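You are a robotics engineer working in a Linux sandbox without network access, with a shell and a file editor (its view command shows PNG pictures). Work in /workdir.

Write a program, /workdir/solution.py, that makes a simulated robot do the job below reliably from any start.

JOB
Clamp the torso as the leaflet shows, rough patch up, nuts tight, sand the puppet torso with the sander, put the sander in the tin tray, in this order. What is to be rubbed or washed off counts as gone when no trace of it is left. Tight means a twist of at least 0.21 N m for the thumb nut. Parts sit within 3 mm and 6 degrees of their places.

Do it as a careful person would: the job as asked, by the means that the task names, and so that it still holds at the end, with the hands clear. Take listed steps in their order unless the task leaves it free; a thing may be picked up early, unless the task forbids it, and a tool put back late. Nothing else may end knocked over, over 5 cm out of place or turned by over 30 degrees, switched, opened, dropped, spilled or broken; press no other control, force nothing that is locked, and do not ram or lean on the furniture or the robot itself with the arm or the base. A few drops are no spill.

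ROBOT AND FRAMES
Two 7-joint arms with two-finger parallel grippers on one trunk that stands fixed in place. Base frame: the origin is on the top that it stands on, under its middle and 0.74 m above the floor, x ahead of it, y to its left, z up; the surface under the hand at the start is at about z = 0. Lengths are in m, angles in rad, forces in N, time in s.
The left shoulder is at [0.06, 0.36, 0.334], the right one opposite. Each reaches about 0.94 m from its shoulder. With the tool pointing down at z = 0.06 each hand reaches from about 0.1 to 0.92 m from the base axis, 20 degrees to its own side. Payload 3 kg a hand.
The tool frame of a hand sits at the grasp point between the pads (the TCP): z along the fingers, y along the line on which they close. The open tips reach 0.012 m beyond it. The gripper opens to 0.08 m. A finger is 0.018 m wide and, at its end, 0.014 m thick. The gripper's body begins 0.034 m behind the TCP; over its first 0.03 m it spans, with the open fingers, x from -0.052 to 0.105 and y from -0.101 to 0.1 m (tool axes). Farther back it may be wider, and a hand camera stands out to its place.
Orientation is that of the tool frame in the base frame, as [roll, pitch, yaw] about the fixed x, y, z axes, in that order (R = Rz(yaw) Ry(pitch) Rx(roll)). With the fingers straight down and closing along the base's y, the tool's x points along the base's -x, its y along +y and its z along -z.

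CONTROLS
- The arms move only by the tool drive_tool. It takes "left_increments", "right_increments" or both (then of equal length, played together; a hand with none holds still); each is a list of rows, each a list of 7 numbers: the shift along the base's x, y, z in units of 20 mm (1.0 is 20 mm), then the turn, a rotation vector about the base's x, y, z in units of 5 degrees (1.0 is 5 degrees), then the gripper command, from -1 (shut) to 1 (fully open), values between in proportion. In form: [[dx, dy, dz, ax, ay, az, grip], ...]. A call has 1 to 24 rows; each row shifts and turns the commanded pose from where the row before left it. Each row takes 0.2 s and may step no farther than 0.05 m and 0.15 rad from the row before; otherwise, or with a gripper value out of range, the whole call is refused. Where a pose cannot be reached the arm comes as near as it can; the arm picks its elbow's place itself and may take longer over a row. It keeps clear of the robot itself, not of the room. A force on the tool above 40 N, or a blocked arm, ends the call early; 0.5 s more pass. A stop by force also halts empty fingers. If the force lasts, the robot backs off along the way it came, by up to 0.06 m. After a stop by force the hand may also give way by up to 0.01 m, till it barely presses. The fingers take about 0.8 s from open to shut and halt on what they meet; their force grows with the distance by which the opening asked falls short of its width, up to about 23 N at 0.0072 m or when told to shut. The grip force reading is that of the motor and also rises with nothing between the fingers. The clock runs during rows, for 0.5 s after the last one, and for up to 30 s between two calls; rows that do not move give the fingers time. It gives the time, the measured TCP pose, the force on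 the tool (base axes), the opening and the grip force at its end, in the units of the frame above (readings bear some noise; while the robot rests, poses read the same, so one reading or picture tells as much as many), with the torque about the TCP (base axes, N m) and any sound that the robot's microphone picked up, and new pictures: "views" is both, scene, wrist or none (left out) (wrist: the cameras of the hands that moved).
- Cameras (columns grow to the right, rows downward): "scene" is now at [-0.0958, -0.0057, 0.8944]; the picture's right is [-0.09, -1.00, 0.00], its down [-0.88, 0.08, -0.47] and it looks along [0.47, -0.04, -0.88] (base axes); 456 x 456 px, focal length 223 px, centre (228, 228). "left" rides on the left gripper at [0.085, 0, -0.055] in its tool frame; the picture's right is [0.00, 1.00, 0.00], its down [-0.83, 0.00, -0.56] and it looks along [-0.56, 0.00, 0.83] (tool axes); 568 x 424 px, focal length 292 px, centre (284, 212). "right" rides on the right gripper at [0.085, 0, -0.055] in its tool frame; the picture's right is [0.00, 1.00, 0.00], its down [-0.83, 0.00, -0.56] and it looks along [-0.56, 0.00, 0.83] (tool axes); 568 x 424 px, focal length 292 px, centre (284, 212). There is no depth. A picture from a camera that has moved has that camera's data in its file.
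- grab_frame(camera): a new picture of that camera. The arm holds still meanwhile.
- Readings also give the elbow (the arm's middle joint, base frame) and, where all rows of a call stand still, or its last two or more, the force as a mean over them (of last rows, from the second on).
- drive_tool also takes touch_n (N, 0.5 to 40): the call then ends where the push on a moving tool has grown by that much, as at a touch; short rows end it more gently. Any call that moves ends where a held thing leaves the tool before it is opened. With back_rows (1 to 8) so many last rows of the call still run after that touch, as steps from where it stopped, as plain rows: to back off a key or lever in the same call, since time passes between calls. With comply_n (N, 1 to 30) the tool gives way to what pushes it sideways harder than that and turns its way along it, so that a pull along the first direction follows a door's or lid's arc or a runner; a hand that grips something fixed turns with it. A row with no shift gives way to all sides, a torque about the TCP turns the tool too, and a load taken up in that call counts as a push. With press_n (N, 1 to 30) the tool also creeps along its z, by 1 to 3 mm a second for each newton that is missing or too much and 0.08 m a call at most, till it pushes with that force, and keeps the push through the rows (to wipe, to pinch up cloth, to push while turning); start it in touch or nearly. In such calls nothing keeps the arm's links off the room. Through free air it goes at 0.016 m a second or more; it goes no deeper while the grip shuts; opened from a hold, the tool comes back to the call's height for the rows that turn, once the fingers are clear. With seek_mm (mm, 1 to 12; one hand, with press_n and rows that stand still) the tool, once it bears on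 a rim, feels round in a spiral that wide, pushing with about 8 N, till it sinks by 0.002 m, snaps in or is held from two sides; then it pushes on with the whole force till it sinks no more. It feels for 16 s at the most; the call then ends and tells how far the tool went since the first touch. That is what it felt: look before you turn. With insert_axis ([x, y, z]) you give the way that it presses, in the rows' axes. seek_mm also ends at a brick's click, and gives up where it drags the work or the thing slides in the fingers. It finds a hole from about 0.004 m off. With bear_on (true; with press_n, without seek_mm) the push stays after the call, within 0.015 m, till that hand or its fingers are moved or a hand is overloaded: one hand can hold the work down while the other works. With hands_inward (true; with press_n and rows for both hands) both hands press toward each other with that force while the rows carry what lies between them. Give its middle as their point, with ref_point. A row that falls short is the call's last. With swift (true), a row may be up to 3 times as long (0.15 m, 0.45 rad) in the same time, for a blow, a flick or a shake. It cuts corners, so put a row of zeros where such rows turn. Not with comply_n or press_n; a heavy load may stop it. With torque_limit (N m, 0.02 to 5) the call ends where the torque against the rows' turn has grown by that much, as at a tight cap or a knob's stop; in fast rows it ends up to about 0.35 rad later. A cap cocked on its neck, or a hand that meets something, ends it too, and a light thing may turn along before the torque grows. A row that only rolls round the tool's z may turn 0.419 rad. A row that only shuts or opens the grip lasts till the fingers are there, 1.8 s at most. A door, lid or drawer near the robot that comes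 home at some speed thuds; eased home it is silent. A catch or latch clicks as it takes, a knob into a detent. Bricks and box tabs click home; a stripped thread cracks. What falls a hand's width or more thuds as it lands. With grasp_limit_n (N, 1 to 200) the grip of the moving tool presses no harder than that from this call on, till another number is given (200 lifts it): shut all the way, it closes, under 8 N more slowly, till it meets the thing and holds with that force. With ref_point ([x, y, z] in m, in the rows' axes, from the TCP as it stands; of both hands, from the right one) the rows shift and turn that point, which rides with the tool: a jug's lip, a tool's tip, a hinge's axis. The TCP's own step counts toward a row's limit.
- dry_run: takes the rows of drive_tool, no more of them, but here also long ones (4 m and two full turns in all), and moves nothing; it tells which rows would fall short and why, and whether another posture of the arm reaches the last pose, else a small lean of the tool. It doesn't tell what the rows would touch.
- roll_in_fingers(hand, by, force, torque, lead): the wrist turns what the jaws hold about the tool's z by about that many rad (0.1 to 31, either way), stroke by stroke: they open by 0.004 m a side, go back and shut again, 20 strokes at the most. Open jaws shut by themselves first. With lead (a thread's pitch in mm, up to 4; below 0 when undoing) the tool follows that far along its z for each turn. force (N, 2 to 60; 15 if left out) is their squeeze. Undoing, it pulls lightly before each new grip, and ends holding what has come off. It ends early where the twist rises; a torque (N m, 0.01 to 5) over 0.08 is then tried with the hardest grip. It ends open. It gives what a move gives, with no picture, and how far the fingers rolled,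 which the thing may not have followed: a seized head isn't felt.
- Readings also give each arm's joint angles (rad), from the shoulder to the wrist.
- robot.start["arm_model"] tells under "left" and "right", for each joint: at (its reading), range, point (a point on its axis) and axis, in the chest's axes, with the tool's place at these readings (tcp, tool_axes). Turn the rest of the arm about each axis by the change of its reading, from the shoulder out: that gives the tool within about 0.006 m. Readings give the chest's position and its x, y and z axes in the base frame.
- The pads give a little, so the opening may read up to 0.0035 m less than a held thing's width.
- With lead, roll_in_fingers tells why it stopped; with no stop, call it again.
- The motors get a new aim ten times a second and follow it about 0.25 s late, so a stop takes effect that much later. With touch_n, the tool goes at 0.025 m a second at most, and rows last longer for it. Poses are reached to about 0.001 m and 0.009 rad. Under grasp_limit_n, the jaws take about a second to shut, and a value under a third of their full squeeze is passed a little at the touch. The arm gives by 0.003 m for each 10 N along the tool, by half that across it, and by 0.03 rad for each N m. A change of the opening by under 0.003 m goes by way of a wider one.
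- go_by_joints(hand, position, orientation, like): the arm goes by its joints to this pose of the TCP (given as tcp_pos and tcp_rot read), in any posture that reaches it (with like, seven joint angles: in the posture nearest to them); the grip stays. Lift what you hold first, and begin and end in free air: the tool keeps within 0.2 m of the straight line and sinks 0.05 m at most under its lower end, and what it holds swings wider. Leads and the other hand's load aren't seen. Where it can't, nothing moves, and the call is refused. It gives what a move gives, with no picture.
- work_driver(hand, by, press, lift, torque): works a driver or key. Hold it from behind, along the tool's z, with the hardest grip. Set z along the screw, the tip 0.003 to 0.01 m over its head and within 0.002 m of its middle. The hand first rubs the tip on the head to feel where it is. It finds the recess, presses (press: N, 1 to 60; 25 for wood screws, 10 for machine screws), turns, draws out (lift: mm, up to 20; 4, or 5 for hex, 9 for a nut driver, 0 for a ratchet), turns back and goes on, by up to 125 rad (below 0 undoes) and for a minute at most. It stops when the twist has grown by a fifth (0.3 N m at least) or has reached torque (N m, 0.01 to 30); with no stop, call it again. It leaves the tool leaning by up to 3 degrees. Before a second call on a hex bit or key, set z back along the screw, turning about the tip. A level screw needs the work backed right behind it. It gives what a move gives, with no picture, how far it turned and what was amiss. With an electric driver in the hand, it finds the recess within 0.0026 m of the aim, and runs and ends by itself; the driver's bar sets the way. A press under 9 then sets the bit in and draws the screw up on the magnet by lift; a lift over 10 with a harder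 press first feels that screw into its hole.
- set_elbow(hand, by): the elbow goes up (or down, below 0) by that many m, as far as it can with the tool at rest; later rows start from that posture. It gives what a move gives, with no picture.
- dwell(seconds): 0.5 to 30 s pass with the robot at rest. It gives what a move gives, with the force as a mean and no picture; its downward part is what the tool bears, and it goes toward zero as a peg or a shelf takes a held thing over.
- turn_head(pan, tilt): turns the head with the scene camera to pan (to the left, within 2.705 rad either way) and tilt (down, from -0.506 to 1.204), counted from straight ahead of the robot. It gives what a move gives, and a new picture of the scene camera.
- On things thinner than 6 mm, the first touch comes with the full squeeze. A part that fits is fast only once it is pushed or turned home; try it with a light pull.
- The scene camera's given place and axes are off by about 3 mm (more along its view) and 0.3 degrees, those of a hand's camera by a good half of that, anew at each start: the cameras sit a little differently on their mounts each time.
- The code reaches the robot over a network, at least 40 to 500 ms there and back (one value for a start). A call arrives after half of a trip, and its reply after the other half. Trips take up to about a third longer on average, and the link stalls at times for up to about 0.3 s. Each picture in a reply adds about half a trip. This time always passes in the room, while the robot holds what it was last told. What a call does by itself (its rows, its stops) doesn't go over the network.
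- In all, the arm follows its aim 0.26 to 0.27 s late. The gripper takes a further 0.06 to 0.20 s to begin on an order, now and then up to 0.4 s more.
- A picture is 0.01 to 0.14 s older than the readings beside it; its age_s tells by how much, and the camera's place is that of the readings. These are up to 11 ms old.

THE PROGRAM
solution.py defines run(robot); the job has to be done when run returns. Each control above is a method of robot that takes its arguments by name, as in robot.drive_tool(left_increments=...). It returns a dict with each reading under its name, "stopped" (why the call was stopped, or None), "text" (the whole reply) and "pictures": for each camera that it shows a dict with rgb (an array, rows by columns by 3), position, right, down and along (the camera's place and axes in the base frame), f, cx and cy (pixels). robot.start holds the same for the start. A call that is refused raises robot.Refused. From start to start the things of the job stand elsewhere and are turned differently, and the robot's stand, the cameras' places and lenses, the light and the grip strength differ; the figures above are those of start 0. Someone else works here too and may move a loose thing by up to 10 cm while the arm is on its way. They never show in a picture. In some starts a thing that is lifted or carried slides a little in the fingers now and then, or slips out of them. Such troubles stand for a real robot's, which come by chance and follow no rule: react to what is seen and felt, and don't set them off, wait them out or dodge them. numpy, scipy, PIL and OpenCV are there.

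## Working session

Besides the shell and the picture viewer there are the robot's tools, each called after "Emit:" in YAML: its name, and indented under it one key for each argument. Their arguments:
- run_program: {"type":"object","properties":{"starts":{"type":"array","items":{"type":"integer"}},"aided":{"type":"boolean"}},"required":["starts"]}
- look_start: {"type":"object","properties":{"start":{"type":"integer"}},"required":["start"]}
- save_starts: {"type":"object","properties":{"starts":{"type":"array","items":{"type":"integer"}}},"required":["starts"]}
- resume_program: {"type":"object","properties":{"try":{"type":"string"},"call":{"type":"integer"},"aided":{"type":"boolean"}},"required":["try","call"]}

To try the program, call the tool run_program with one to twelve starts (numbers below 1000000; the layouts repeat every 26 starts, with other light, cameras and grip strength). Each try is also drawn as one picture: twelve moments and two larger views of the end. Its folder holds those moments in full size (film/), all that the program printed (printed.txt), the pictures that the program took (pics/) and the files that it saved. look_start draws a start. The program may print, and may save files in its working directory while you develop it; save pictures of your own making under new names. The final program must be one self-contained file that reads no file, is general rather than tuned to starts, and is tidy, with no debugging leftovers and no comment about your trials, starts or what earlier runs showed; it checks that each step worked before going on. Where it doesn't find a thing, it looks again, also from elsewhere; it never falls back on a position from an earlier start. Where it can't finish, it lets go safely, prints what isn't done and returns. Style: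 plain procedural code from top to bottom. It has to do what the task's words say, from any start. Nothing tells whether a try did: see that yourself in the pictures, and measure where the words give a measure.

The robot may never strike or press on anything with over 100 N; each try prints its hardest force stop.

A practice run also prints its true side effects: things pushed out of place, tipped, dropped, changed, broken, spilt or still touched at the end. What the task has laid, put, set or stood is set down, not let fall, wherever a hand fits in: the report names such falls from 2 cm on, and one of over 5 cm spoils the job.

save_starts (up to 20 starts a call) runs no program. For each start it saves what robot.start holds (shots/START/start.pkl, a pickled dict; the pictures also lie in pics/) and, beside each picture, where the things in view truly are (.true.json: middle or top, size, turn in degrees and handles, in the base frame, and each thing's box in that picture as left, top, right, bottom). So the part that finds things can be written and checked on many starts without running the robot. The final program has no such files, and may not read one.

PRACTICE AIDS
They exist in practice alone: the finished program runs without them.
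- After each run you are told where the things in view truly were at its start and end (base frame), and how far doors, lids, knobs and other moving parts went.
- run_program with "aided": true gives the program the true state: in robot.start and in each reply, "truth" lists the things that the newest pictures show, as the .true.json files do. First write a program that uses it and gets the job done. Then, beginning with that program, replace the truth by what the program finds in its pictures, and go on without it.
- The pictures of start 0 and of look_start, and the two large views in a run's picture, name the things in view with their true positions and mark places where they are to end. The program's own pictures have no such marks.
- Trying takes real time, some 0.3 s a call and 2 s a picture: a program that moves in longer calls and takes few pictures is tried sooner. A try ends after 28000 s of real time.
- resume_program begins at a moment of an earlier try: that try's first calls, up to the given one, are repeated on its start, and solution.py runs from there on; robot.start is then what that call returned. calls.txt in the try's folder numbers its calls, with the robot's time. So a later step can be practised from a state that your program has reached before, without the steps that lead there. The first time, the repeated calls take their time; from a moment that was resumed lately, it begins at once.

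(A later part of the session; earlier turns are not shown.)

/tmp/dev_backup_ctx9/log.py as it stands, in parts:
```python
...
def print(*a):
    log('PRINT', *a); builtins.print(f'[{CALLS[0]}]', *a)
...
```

Emit:
run_program:
  starts: [376,364,367,368,369,370,373,374,377,379,381,383]

```text
start 376: the program ran to its end; ended at 1169 s after 725 calls; force stops 0; side effects: none; picture: runs/078_start376/film.png
truly, at the start (base frame, m): waist cradle middle [0.193, 0.025, 0.017], turned -51.0 degrees; puppet torso middle [0.202, 0.238, 0.032], turned 5.0 degrees; clamp bar middle [0.383, -0.277, 0.013], turned -2.0 degrees; thumb nut middle [0.213, -0.281, 0.009], turned 176.0 degrees; sander middle [0.472, -0.149, 0.016], turned 36.0 degrees; jig tray top [0.582, -0.294, 0.004], turned -80.0 degrees; leaflet middle [0.534, 0.05, 0.133], turned -54.0 degrees; tin tray middle [0.582, -0.294, 0.009], turned -80.0 degrees; torso rest middle [0.211, 0.22, 0.014], turned -28.0 degrees
truly, at the end (base frame, m): waist cradle middle [0.26, -0.055, 0.035], turned 126.0 degrees; puppet torso middle [0.288, -0.095, 0.052], turned -54.0 degrees; clamp bar middle [0.26, -0.055, 0.065], turned -54.0 degrees; thumb nut middle [0.294, -0.03, 0.086], turned -173.0 degrees; thumb nut middle [0.225, -0.079, 0.086], turned 154.0 degrees; sander middle [0.583, -0.295, 0.02], turned -20.0 degrees; jig tray top [0.582, -0.294, 0.004], turned -80.0 degrees
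Setback in "put the cradle on the studs": the hand met something on its way down to the cradle
Setback in "screw the second nut on": the part could not be lined up with the jig
Setback in "screw the second nut on": the part could not be lined up with the jig
Setback in "screw the second nut on": the second nut is not seen at its place
The torso is clamped and sanded, and the sander is in the tray.

start 364: the program ran to its end; ended at 996 s after 577 calls; force stops 0; side effects: none; picture: runs/078_start364/film.png
truly, at the start (base frame, m): waist cradle middle [0.262, 0.109, 0.017], turned -71.0 degrees; puppet torso middle [0.419, 0.271, 0.031], turned -96.0 degrees; clamp bar middle [0.151, -0.12, 0.013], turned 132.0 degrees; thumb nut middle [0.195, 0.037, 0.009], turned -43.0 degrees; thumb nut middle [0.197, -0.289, 0.009], turned 11.0 degrees; sander middle [0.241, -0.214, 0.016], turned 145.0 degrees; jig tray top [0.386, -0.406, 0.004], turned -67.0 degrees; leaflet middle [0.623, -0.128, 0.133], turned -98.0 degrees; torso rest middle [0.419, 0.272, 0.014], turned -96.0 degrees; tin tray middle [0.386, -0.406, 0.009], turned -67.0 degrees
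truly, at the end (base frame, m): puppet torso middle [0.349, -0.059, 0.052], turned -99.0 degrees; clamp bar middle [0.357, -0.01, 0.065], turned 81.0 degrees; thumb nut middle [0.315, -0.003, 0.086], turned -116.0 degrees; thumb nut middle [0.398, -0.017, 0.086], turned -24.0 degrees; sander middle [0.387, -0.406, 0.02], turned -67.0 degrees; jig tray top [0.386, -0.406, 0.004], turned -67.0 degrees
The torso is clamped and sanded, and the sander is in the tray.

start 367: the program ran to its end; ended at 1094 s after 638 calls; force stops 1, the hardest at 40 N; side effects: none; picture: runs/078_start367/film.png
truly, at the start (base frame, m): waist cradle middle [0.183, 0.121, 0.017], turned 30.0 degrees; puppet torso middle [0.342, 0.308, 0.023], turned -79.0 degrees; clamp bar middle [0.108, -0.203, 0.013], turned -123.0 degrees; thumb nut middle [0.255, -0.291, 0.009], turned 59.0 degrees; thumb nut middle [0.134, -0.124, 0.009], turned 1.0 degrees; sander middle [0.342, -0.258, 0.016], turned -27.0 degrees; jig tray top [0.31, -0.416, 0.004], turned -60.0 degrees; leaflet middle [0.554, -0.13, 0.133], turned -99.0 degrees; torso rest middle [0.435, 0.186, 0.014], turned -99.0 degrees
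truly, at the end (base frame, m): waist cradle middle [0.286, -0.01, 0.035], turned -99.0 degrees; puppet torso middle [0.278, -0.059, 0.052], turned -99.0 degrees; clamp bar middle [0.287, -0.011, 0.065], turned 81.0 degrees; thumb nut middle [0.328, -0.017, 0.086], turned 75.0 degrees; thumb nut middle [0.245, -0.003, 0.086], turned -14.0 degrees; sander middle [0.309, -0.415, 0.02], turned 30.0 degrees; jig tray top [0.31, -0.416, 0.004], turned -60.0 degrees
The torso is clamped and sanded, and the sander is in the tray.

start 368: the program ran to its end; ended at 1009 s after 571 calls; force stops 0; side effects: none; picture: runs/078_start368/film.png
truly, at the start (base frame, m): waist cradle middle [0.137, -0.094, 0.017], turned -141.0 degrees; puppet torso middle [0.216, 0.236, 0.031], turned -71.0 degrees; clamp bar middle [0.211, -0.272, 0.013], turned -120.0 degrees; thumb nut middle [0.373, -0.284, 0.009], turned 135.0 degrees; thumb nut middle [0.254, -0.391, 0.009], turned -85.0 degrees; sander middle [0.511, -0.198, 0.016], turned 59.0 degrees; jig tray top [0.504, -0.415, 0.004], turned -130.0 degrees; leaflet middle [0.534, 0.05, 0.133], turned -54.0 degrees; tin tray middle [0.504, -0.415, 0.009], turned -130.0 degrees
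truly, at the end (base frame, m): waist cradle middle [0.26, -0.055, 0.035], turned -54.0 degrees; puppet torso middle [0.289, -0.096, 0.052], turned -54.0 degrees; clamp bar middle [0.259, -0.055, 0.065], turned -54.0 degrees; thumb nut middle [0.294, -0.03, 0.086], turned 90.0 degrees; thumb nut middle [0.225, -0.079, 0.086], turned 174.0 degrees; sander middle [0.505, -0.414, 0.02], turned -10.0 degrees; jig tray top [0.504, -0.415, 0.004], turned -130.0 degrees
The torso is clamped and sanded, and the sander is in the tray.

start 369: the program ran to its end; ended at 841 s after 476 calls; force stops 0; side effects: none; picture: runs/078_start369/film.png
truly, at the start (base frame, m): waist cradle middle [0.122, -0.087, 0.017], turned -64.0 degrees; puppet torso middle [0.244, 0.175, 0.031], turned -84.0 degrees; clamp bar middle [0.263, -0.304, 0.013], turned 91.0 degrees; thumb nut middle [0.412, -0.301, 0.009], turned -46.0 degrees; thumb nut middle [0.404, -0.384, 0.009], turned 166.0 degrees; sander middle [0.21, -0.214, 0.016], turned 126.0 degrees; jig tray top [0.616, -0.335, 0.004], turned -79.0 degrees; leaflet middle [0.584, 0.05, 0.133], turned -54.0 degrees; tin tray middle [0.616, -0.335, 0.009], turned -79.0 degrees
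truly, at the end (base frame, m): waist cradle middle [0.31, -0.055, 0.035], turned -55.0 degrees; puppet torso middle [0.338, -0.095, 0.052], turned -54.0 degrees; clamp bar middle [0.31, -0.056, 0.065], turned 126.0 degrees; thumb nut middle [0.344, -0.03, 0.086], turned -45.0 degrees; thumb nut middle [0.275, -0.079, 0.086], turned -151.0 degrees; sander middle [0.615, -0.333, 0.02], turned 161.0 degrees; jig tray top [0.616, -0.335, 0.004], turned -79.0 degrees
The torso is clamped and sanded, and the sander is in the tray.

start 370: the program ran to its end; ended at 1059 s after 559 calls; force stops 0; side effects: none; picture: runs/078_start370/film.png
truly, at the start (base frame, m): waist cradle middle [0.173, 0.091, 0.017], turned 168.0 degrees; puppet torso middle [0.429, 0.238, 0.03], turned 121.0 degrees; clamp bar middle [0.187, -0.198, 0.013], turned -113.0 degrees; thumb nut middle [0.209, -0.001, 0.009], turned 131.0 degrees; thumb nut middle [0.252, -0.149, 0.009], turned -67.0 degrees; sander middle [0.368, -0.204, 0.016], turned 2.0 degrees; jig tray top [0.44, -0.345, 0.004], turned -120.0 degrees; leaflet middle [0.625, -0.06, 0.133], turned -99.0 degrees; torso rest middle [0.439, 0.248, 0.014], turned -131.0 degrees; tin tray middle [0.44, -0.345, 0.009], turned -120.0 degrees
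truly, at the end (base frame, m): waist cradle middle [0.357, 0.061, 0.035], turned 80.0 degrees; puppet torso middle [0.349, 0.011, 0.052], turned -100.0 degrees; clamp bar middle [0.357, 0.06, 0.065], turned 81.0 degrees; thumb nut middle [0.315, 0.067, 0.086], turned 105.0 degrees; thumb nut middle [0.398, 0.054, 0.086], turned -75.0 degrees; sander middle [0.442, -0.347, 0.02], turned -61.0 degrees; jig tray top [0.44, -0.345, 0.004], turned -120.0 degrees
Setback in "put the bar over the torso": the bar slipped out of the fingers
The torso is clamped and sanded, and the sander is in the tray.

start 373: the program ran to its end; ended at 1236 s after 708 calls; force stops 0; side effects: none; picture: runs/078_start373/film.png
truly, at the start (base frame, m): waist cradle middle [0.384, 0.132, 0.017], turned 45.0 degrees; puppet torso middle [0.504, 0.254, 0.032], turned -91.0 degrees; clamp bar middle [0.292, -0.247, 0.013], turned 57.0 degrees; thumb nut middle [0.13, -0.081, 0.009], turned -151.0 degrees; thumb nut middle [0.226, -0.377, 0.009], turned 154.0 degrees; sander middle [0.431, -0.257, 0.016], turned -29.0 degrees; jig tray top [0.42, -0.409, 0.004], turned -138.0 degrees; leaflet middle [0.625, -0.13, 0.133], turned -99.0 degrees; torso rest middle [0.517, 0.235, 0.014], turned -81.0 degrees; tin tray middle [0.42, -0.409, 0.009], turned -138.0 degrees
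truly, at the end (base frame, m): puppet torso middle [0.349, -0.058, 0.052], turned -99.0 degrees; clamp bar middle [0.356, -0.01, 0.065], turned 81.0 degrees; thumb nut middle [0.315, -0.004, 0.086], turned -137.0 degrees; thumb nut middle [0.398, -0.017, 0.086], turned 45.0 degrees; sander middle [0.422, -0.411, 0.02], turned -18.0 degrees; jig tray top [0.42, -0.409, 0.004], turned -138.0 degrees
Setback in "put the cradle on the studs": the cradle does not go down to its place
Setback in "put the cradle on the studs": the cradle does not go down to its place
Setback in "screw the first nut on": the first nut slipped out of the fingers
Setback in "screw the second nut on": the second nut slipped out of the fingers
The torso is clamped and sanded, and the sander is in the tray.

start 374: the program ran to its end; ended at 902 s after 492 calls; force stops 0; side effects: none; picture: runs/078_start374/film.png
truly, at the start (base frame, m): waist cradle middle [0.205, 0.12, 0.017], turned 55.0 degrees; puppet torso middle [0.481, 0.306, 0.031], turned -92.0 degrees; clamp bar middle [0.16, -0.215, 0.013], turned -8.0 degrees; thumb nut middle [0.236, -0.104, 0.009], turned 134.0 degrees; thumb nut middle [0.179, 0.025, 0.009], turned -7.0 degrees; sander middle [0.403, -0.19, 0.016], turned 1.0 degrees; jig tray top [0.337, -0.329, 0.004], turned -52.0 degrees; leaflet middle [0.625, -0.06, 0.133], turned -99.0 degrees; torso rest middle [0.481, 0.307, 0.014], turned -92.0 degrees
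truly, at the end (base frame, m): waist cradle middle [0.357, 0.06, 0.035], turned 81.0 degrees; puppet torso middle [0.349, 0.011, 0.052], turned -99.0 degrees; clamp bar middle [0.357, 0.06, 0.065], turned -99.0 degrees; thumb nut middle [0.315, 0.067, 0.086], turned 138.0 degrees; thumb nut middle [0.398, 0.054, 0.086], turned -73.0 degrees; sander middle [0.338, -0.327, 0.02], turned -22.0 degrees; jig tray top [0.337, -0.329, 0.004], turned -52.0 degrees
Setback in "sand the rough patch": the sander slipped out of the fingers
The torso is clamped and sanded, and the sander is in the tray.

start 377: the program ran to its end; ended at 1291 s after 708 calls; force stops 0; side effects: none; picture: runs/078_start377/film.png
truly, at the start (base frame, m): waist cradle middle [0.3, 0.072, 0.017], turned 162.0 degrees; puppet torso middle [0.459, 0.263, 0.029], turned 119.0 degrees; clamp bar middle [0.281, -0.345, 0.013], turned -87.0 degrees; thumb nut middle [0.222, -0.065, 0.009], turned -40.0 degrees; thumb nut middle [0.173, -0.234, 0.009], turned -40.0 degrees; sander middle [0.411, -0.363, 0.016], turned -28.0 degrees; jig tray top [0.335, -0.503, 0.004], turned 177.0 degrees; leaflet middle [0.625, -0.201, 0.133], turned -99.0 degrees; torso rest middle [0.477, 0.175, 0.014], turned -95.0 degrees; tin tray middle [0.335, -0.503, 0.009], turned 177.0 degrees
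truly, at the end (base frame, m): puppet torso middle [0.349, -0.13, 0.052], turned -99.0 degrees; clamp bar middle [0.357, -0.081, 0.065], turned -99.0 degrees; thumb nut middle [0.398, -0.088, 0.086], turned -87.0 degrees; thumb nut middle [0.315, -0.074, 0.086], turned -75.0 degrees; sander middle [0.333, -0.503, 0.02], turned -122.0 degrees; jig tray top [0.335, -0.503, 0.004], turned 177.0 degrees
Setback in "lay the torso in the cradle": the torso does not go down to its place
Setback in "put the bar over the torso": the bar slipped out of the fingers
The torso is clamped and sanded, and the sander is in the tray.

start 379: the program ran to its end; ended at 909 s after 549 calls; force stops 0; side effects: none; picture: runs/078_start379/film.png
truly, at the start (base frame, m): waist cradle middle [0.16, 0.083, 0.017], turned 107.0 degrees; puppet torso middle [0.59, 0.379, 0.025], turned -22.0 degrees; clamp bar middle [0.188, -0.262, 0.013], turned 150.0 degrees; thumb nut middle [0.179, -0.011, 0.009], turned 30.0 degrees; thumb nut middle [0.216, -0.086, 0.009], turned 143.0 degrees; sander middle [0.438, -0.212, 0.016], turned 12.0 degrees; jig tray top [0.347, -0.303, 0.004], turned -131.0 degrees; leaflet middle [0.625, -0.06, 0.133], turned -99.0 degrees; torso rest middle [0.521, 0.303, 0.014], turned -126.0 degrees
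truly, at the end (base frame, m): waist cradle middle [0.357, 0.061, 0.035], turned 81.0 degrees; puppet torso middle [0.349, 0.012, 0.052], turned -99.0 degrees; clamp bar middle [0.357, 0.061, 0.065], turned 81.0 degrees; thumb nut middle [0.315, 0.067, 0.086], turned 16.0 degrees; thumb nut middle [0.398, 0.054, 0.086], turned 135.0 degrees; sander middle [0.348, -0.304, 0.02], turned 140.0 degrees; jig tray top [0.347, -0.303, 0.004], turned -131.0 degrees
The torso is clamped and sanded, and the sander is in the tray.

start 381: the program ran to its end; ended at 898 s after 522 calls; force stops 2, the hardest at 40 N; side effects: none; picture: runs/078_start381/film.png
truly, at the start (base frame, m): waist cradle middle [0.129, -0.006, 0.017], turned 105.0 degrees; puppet torso middle [0.219, 0.233, 0.024], turned 89.0 degrees; clamp bar middle [0.365, -0.292, 0.013], turned 157.0 degrees; thumb nut middle [0.541, -0.306, 0.009], turned -107.0 degrees; thumb nut middle [0.282, -0.259, 0.009], turned -33.0 degrees; sander middle [0.461, -0.242, 0.016], turned 86.0 degrees; jig tray top [0.512, -0.412, 0.004], turned 100.0 degrees; leaflet middle [0.533, 0.047, 0.133], turned -52.0 degrees; tin tray middle [0.512, -0.412, 0.009], turned 100.0 degrees; torso rest middle [0.173, 0.187, 0.014], turned -63.0 degrees
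truly, at the end (base frame, m): waist cradle middle [0.259, -0.055, 0.035], turned 126.0 degrees; puppet torso middle [0.289, -0.096, 0.052], turned -54.0 degrees; clamp bar middle [0.26, -0.055, 0.065], turned 126.0 degrees; thumb nut middle [0.294, -0.03, 0.086], turned -88.0 degrees; thumb nut middle [0.225, -0.079, 0.086], turned -62.0 degrees; sander middle [0.513, -0.416, 0.02], turned 10.0 degrees; jig tray top [0.512, -0.412, 0.004], turned 100.0 degrees
The torso is clamped and sanded, and the sander is in the tray.

start 383: the program ran to its end; ended at 985 s after 516 calls; force stops 0; side effects: none; picture: runs/078_start383/film.png
truly, at the start (base frame, m): waist cradle middle [0.174, 0.051, 0.017], turned 98.0 degrees; puppet torso middle [0.336, 0.295, 0.023], turned -139.0 degrees; clamp bar middle [0.195, -0.287, 0.013], turned -160.0 degrees; sander middle [0.277, -0.163, 0.016], turned -118.0 degrees; jig tray top [0.436, -0.357, 0.004], turned -121.0 degrees; leaflet middle [0.625, -0.06, 0.133], turned -99.0 degrees; torso rest middle [0.506, 0.257, 0.014], turned -99.0 degrees; tin tray middle [0.436, -0.357, 0.009], turned -121.0 degrees
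truly, at the end (base frame, m): waist cradle middle [0.357, 0.06, 0.035], turned 81.0 degrees; puppet torso middle [0.349, 0.011, 0.052], turned -99.0 degrees; clamp bar middle [0.357, 0.06, 0.065], turned 81.0 degrees; sander middle [0.436, -0.357, 0.02], turned -91.0 degrees; jig tray top [0.436, -0.357, 0.004], turned -121.0 degrees
The torso is clamped and sanded, and the sander is in the tray.
```

```bash
cd /workdir && cmp solution.py /tmp/final_v5.py && echo same && python3 /tmp/endpics.py 078; ls runs | tail -15; cat /tmp/endpics.py
```

```text
same
077_start354
077_start357
077_start361
078_start364
078_start367
078_start368
078_start369
078_start370
078_start373
078_start374
078_start376
078_start377
078_start379
078_start381
078_start383
import sys,glob,json,numpy as np,cv2
from PIL import Image
ims=[]
for d in sorted(glob.glob(f'runs/{sys.argv[1]}_start*')):
    P=[]
    for f in sorted(glob.glob(d+'/pics/*.json'),key=lambda f:int(f.split('/')[-1].split('_')[0])):
        if 'scene' in f: continue
        j=json.load(open(f)); R=np.array([j['right'],j['down'],j['along']]).T
        ray=R@np.array([0,-0.12,1]); ray/=np.linalg.norm(ray)
        P.append((f[:-4]+'png',np.array(j['position'])+0.25*ray))
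    same=[f for f,p in P if np.linalg.norm(p-P[-1][1])<0.006]
    for f in (same[-2],same[-1]):
        im=np.array(Image.open(f).convert('RGB'))[177-125:177+125,284-125:284+125]
        im=cv2.resize(im,(320,320),interpolation=cv2.INTER_CUBIC); cv2.putText(im,d[-3:]+' '+f.split('/')[-1][:-4],(4,14),0,0.45,(255,255,0),1); ims.append(im)
while len(ims)%6: ims.append(0*ims[0])
Image.fromarray(np.vstack([np.hstack(ims[i:i+6]) for i in range(0,len(ims),6)])).save('v/end.png')
```

View /workdir/v/end.png

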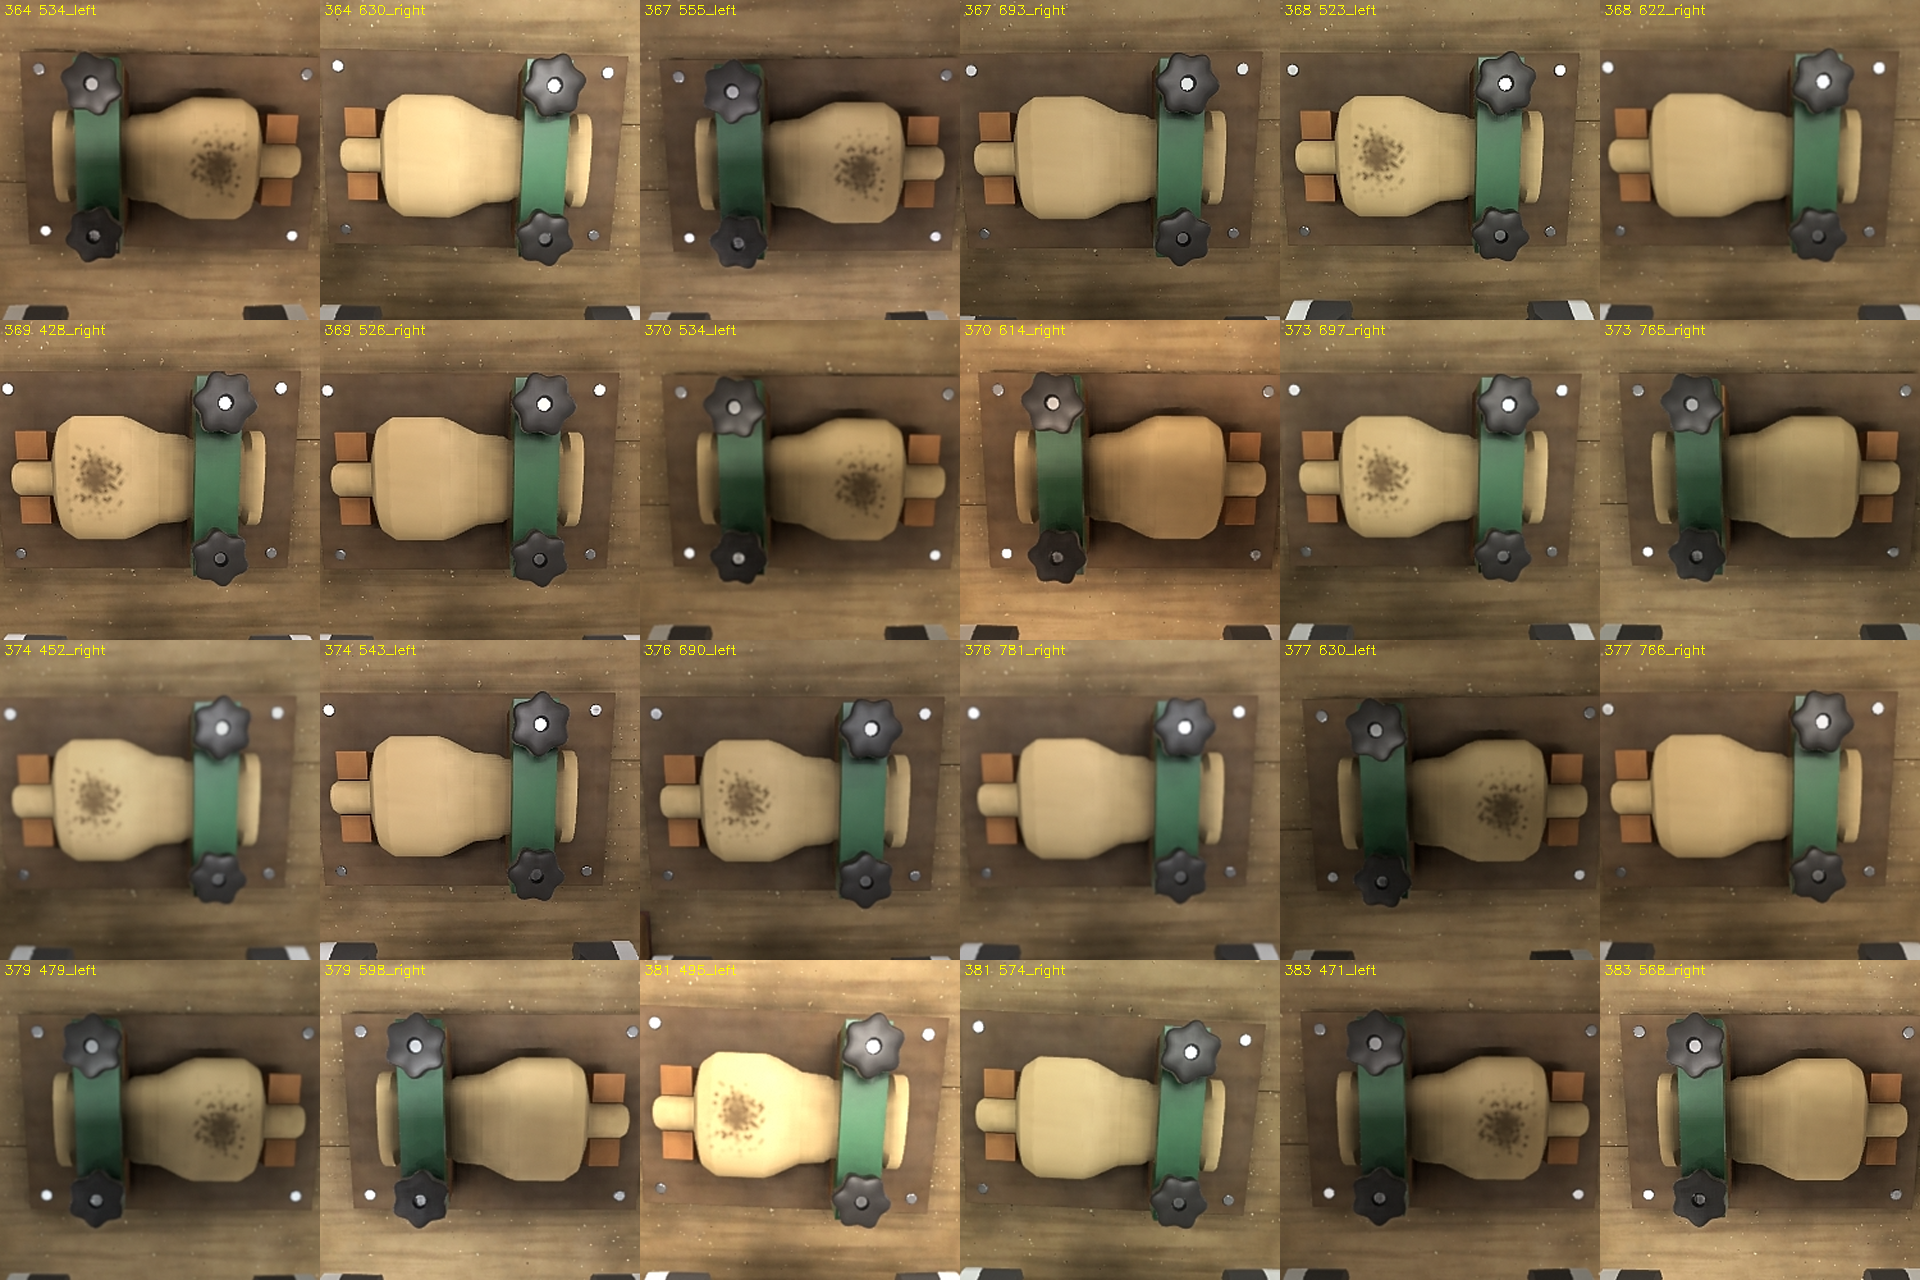

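```bash
cd /workdir && for d in runs/078_start*; do echo "== $d"; cat $d/printed.txt; done; ls runs/078_start383 runs/078_start383/film
```

```text
== runs/078_start364
The torso is clamped and sanded, and the sander is in the tray.
== runs/078_start367
The torso is clamped and sanded, and the sander is in the tray.
== runs/078_start368
The torso is clamped and sanded, and the sander is in the tray.
== runs/078_start369
The torso is clamped and sanded, and the sander is in the tray.
== runs/078_start370
Setback in "put the bar over the torso": the bar slipped out of the fingers
The torso is clamped and sanded, and the sander is in the tray.
== runs/078_start373
Setback in "put the cradle on the studs": the cradle does not go down to its place
Setback in "put the cradle on the studs": the cradle does not go down to its place
Setback in "screw the first nut on": the first nut slipped out of the fingers
Setback in "screw the second nut on": the second nut slipped out of the fingers
The torso is clamped and sanded, and the sander is in the tray.
== runs/078_start374
Setback in "sand the rough patch": the sander slipped out of the fingers
The torso is clamped and sanded, and the sander is in the tray.
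== runs/078_start376
Setback in "put the cradle on the studs": the hand met something on its way down to the cradle
Setback in "screw the second nut on": the part could not be lined up with the jig
Setback in "screw the second nut on": the part could not be lined up with the jig
Setback in "screw the second nut on": the second nut is not seen at its place
The torso is clamped and sanded, and the sander is in the tray.
== runs/078_start377
Setback in "lay the torso in the cradle": the torso does not go down to its place
Setback in "put the bar over the torso": the bar slipped out of the fingers
The torso is clamped and sanded, and the sander is in the tray.
== runs/078_start379
The torso is clamped and sanded, and the sander is in the tray.
== runs/078_start381
The torso is clamped and sanded, and the sander is in the tray.
== runs/078_start383
The torso is clamped and sanded, and the sander is in the tray.
runs/078_start383:
calls.txt
film
film.png
pics
printed.txt
solution.py

runs/078_start383/film:
00_0s.png
01_45s.png
02_88s.png
03_125s.png
04_179s.png
05_250s.png
06_311s.png
07_440s.png
08_604s.png
09_746s.png
10_877s.png
11_985s.png
```

```bash
cd /workdir && for d in runs/078_start*; do cmp solution.py $d/solution.py && echo "$d same"; done; python3 -m py_compile solution.py && echo compiles; grep -nE "^(import|from) " solution.py; grep -niE "open\(|truth|pickle|np\.load|np\.save|imwrite|imread|\.save\(|debug|start [0-9]+|trial|earlier run" solution.py; python3 - <<'E'
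import glob
from PIL import Image
for f in sorted(glob.glob('runs/078_start*/film.png'))[:1]:
    print(f, Image.open(f).size)
print(Image.open(sorted(glob.glob('runs/078_start383/film/*'))[-1]).size)
E
```

```text
runs/078_start364 same
runs/078_start367 same
runs/078_start368 same
runs/078_start369 same
runs/078_start370 same
runs/078_start373 same
runs/078_start374 same
runs/078_start376 same
runs/078_start377 same
runs/078_start379 same
runs/078_start381 same
runs/078_start383 same
compiles
2:import cv2
3:import numpy as np
4:from scipy import ndimage
5:from scipy.sparse.csgraph import shortest_path
6:from scipy.spatial.distance import cdist
7:from scipy.spatial.transform import Rotation
runs/078_start364/film.png (1280, 1000)
(640, 400)
```

View /workdir/runs/078_start383/film.png

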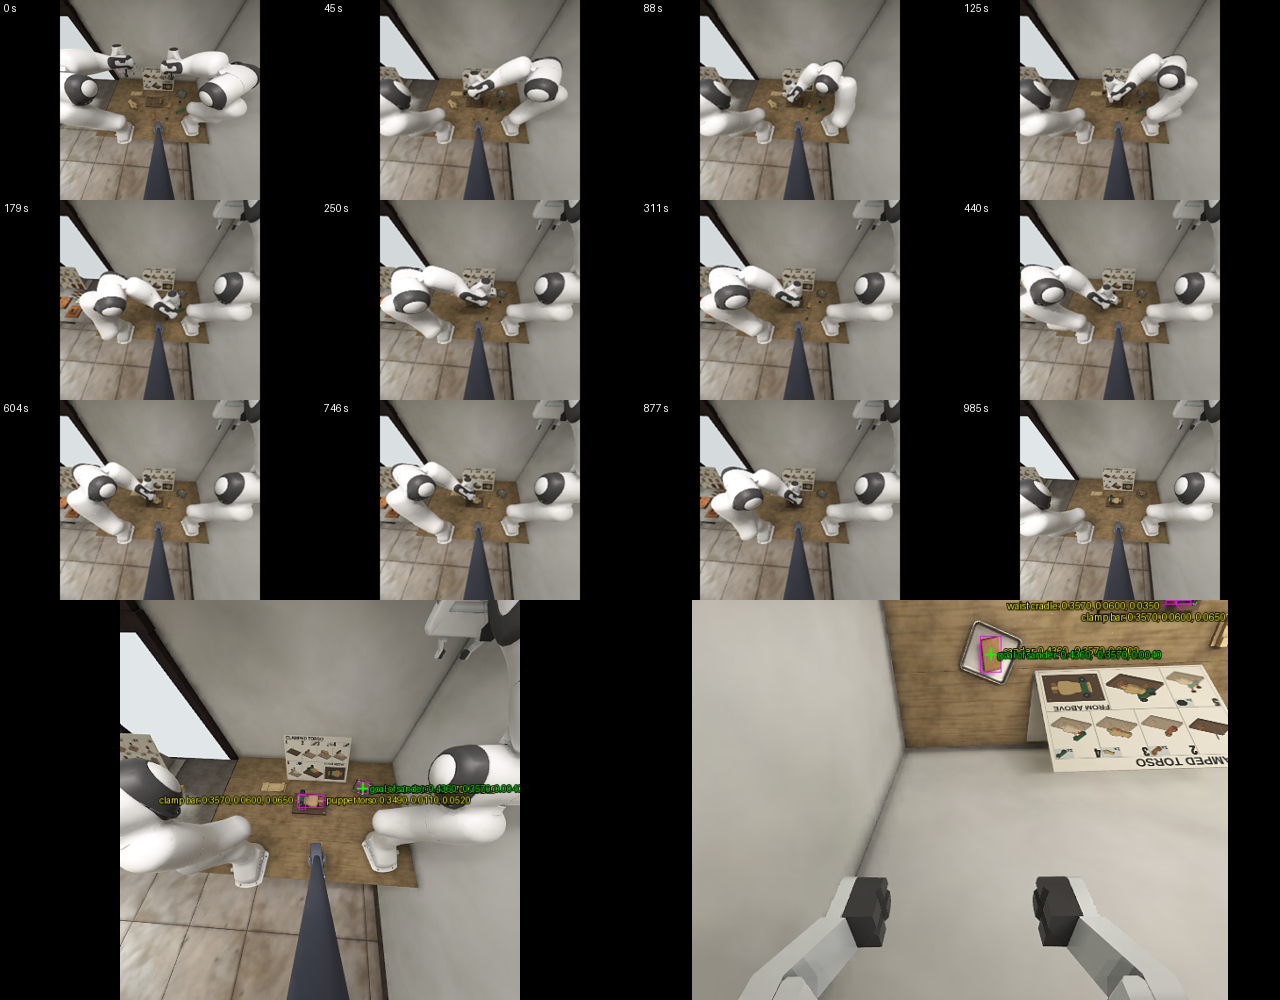

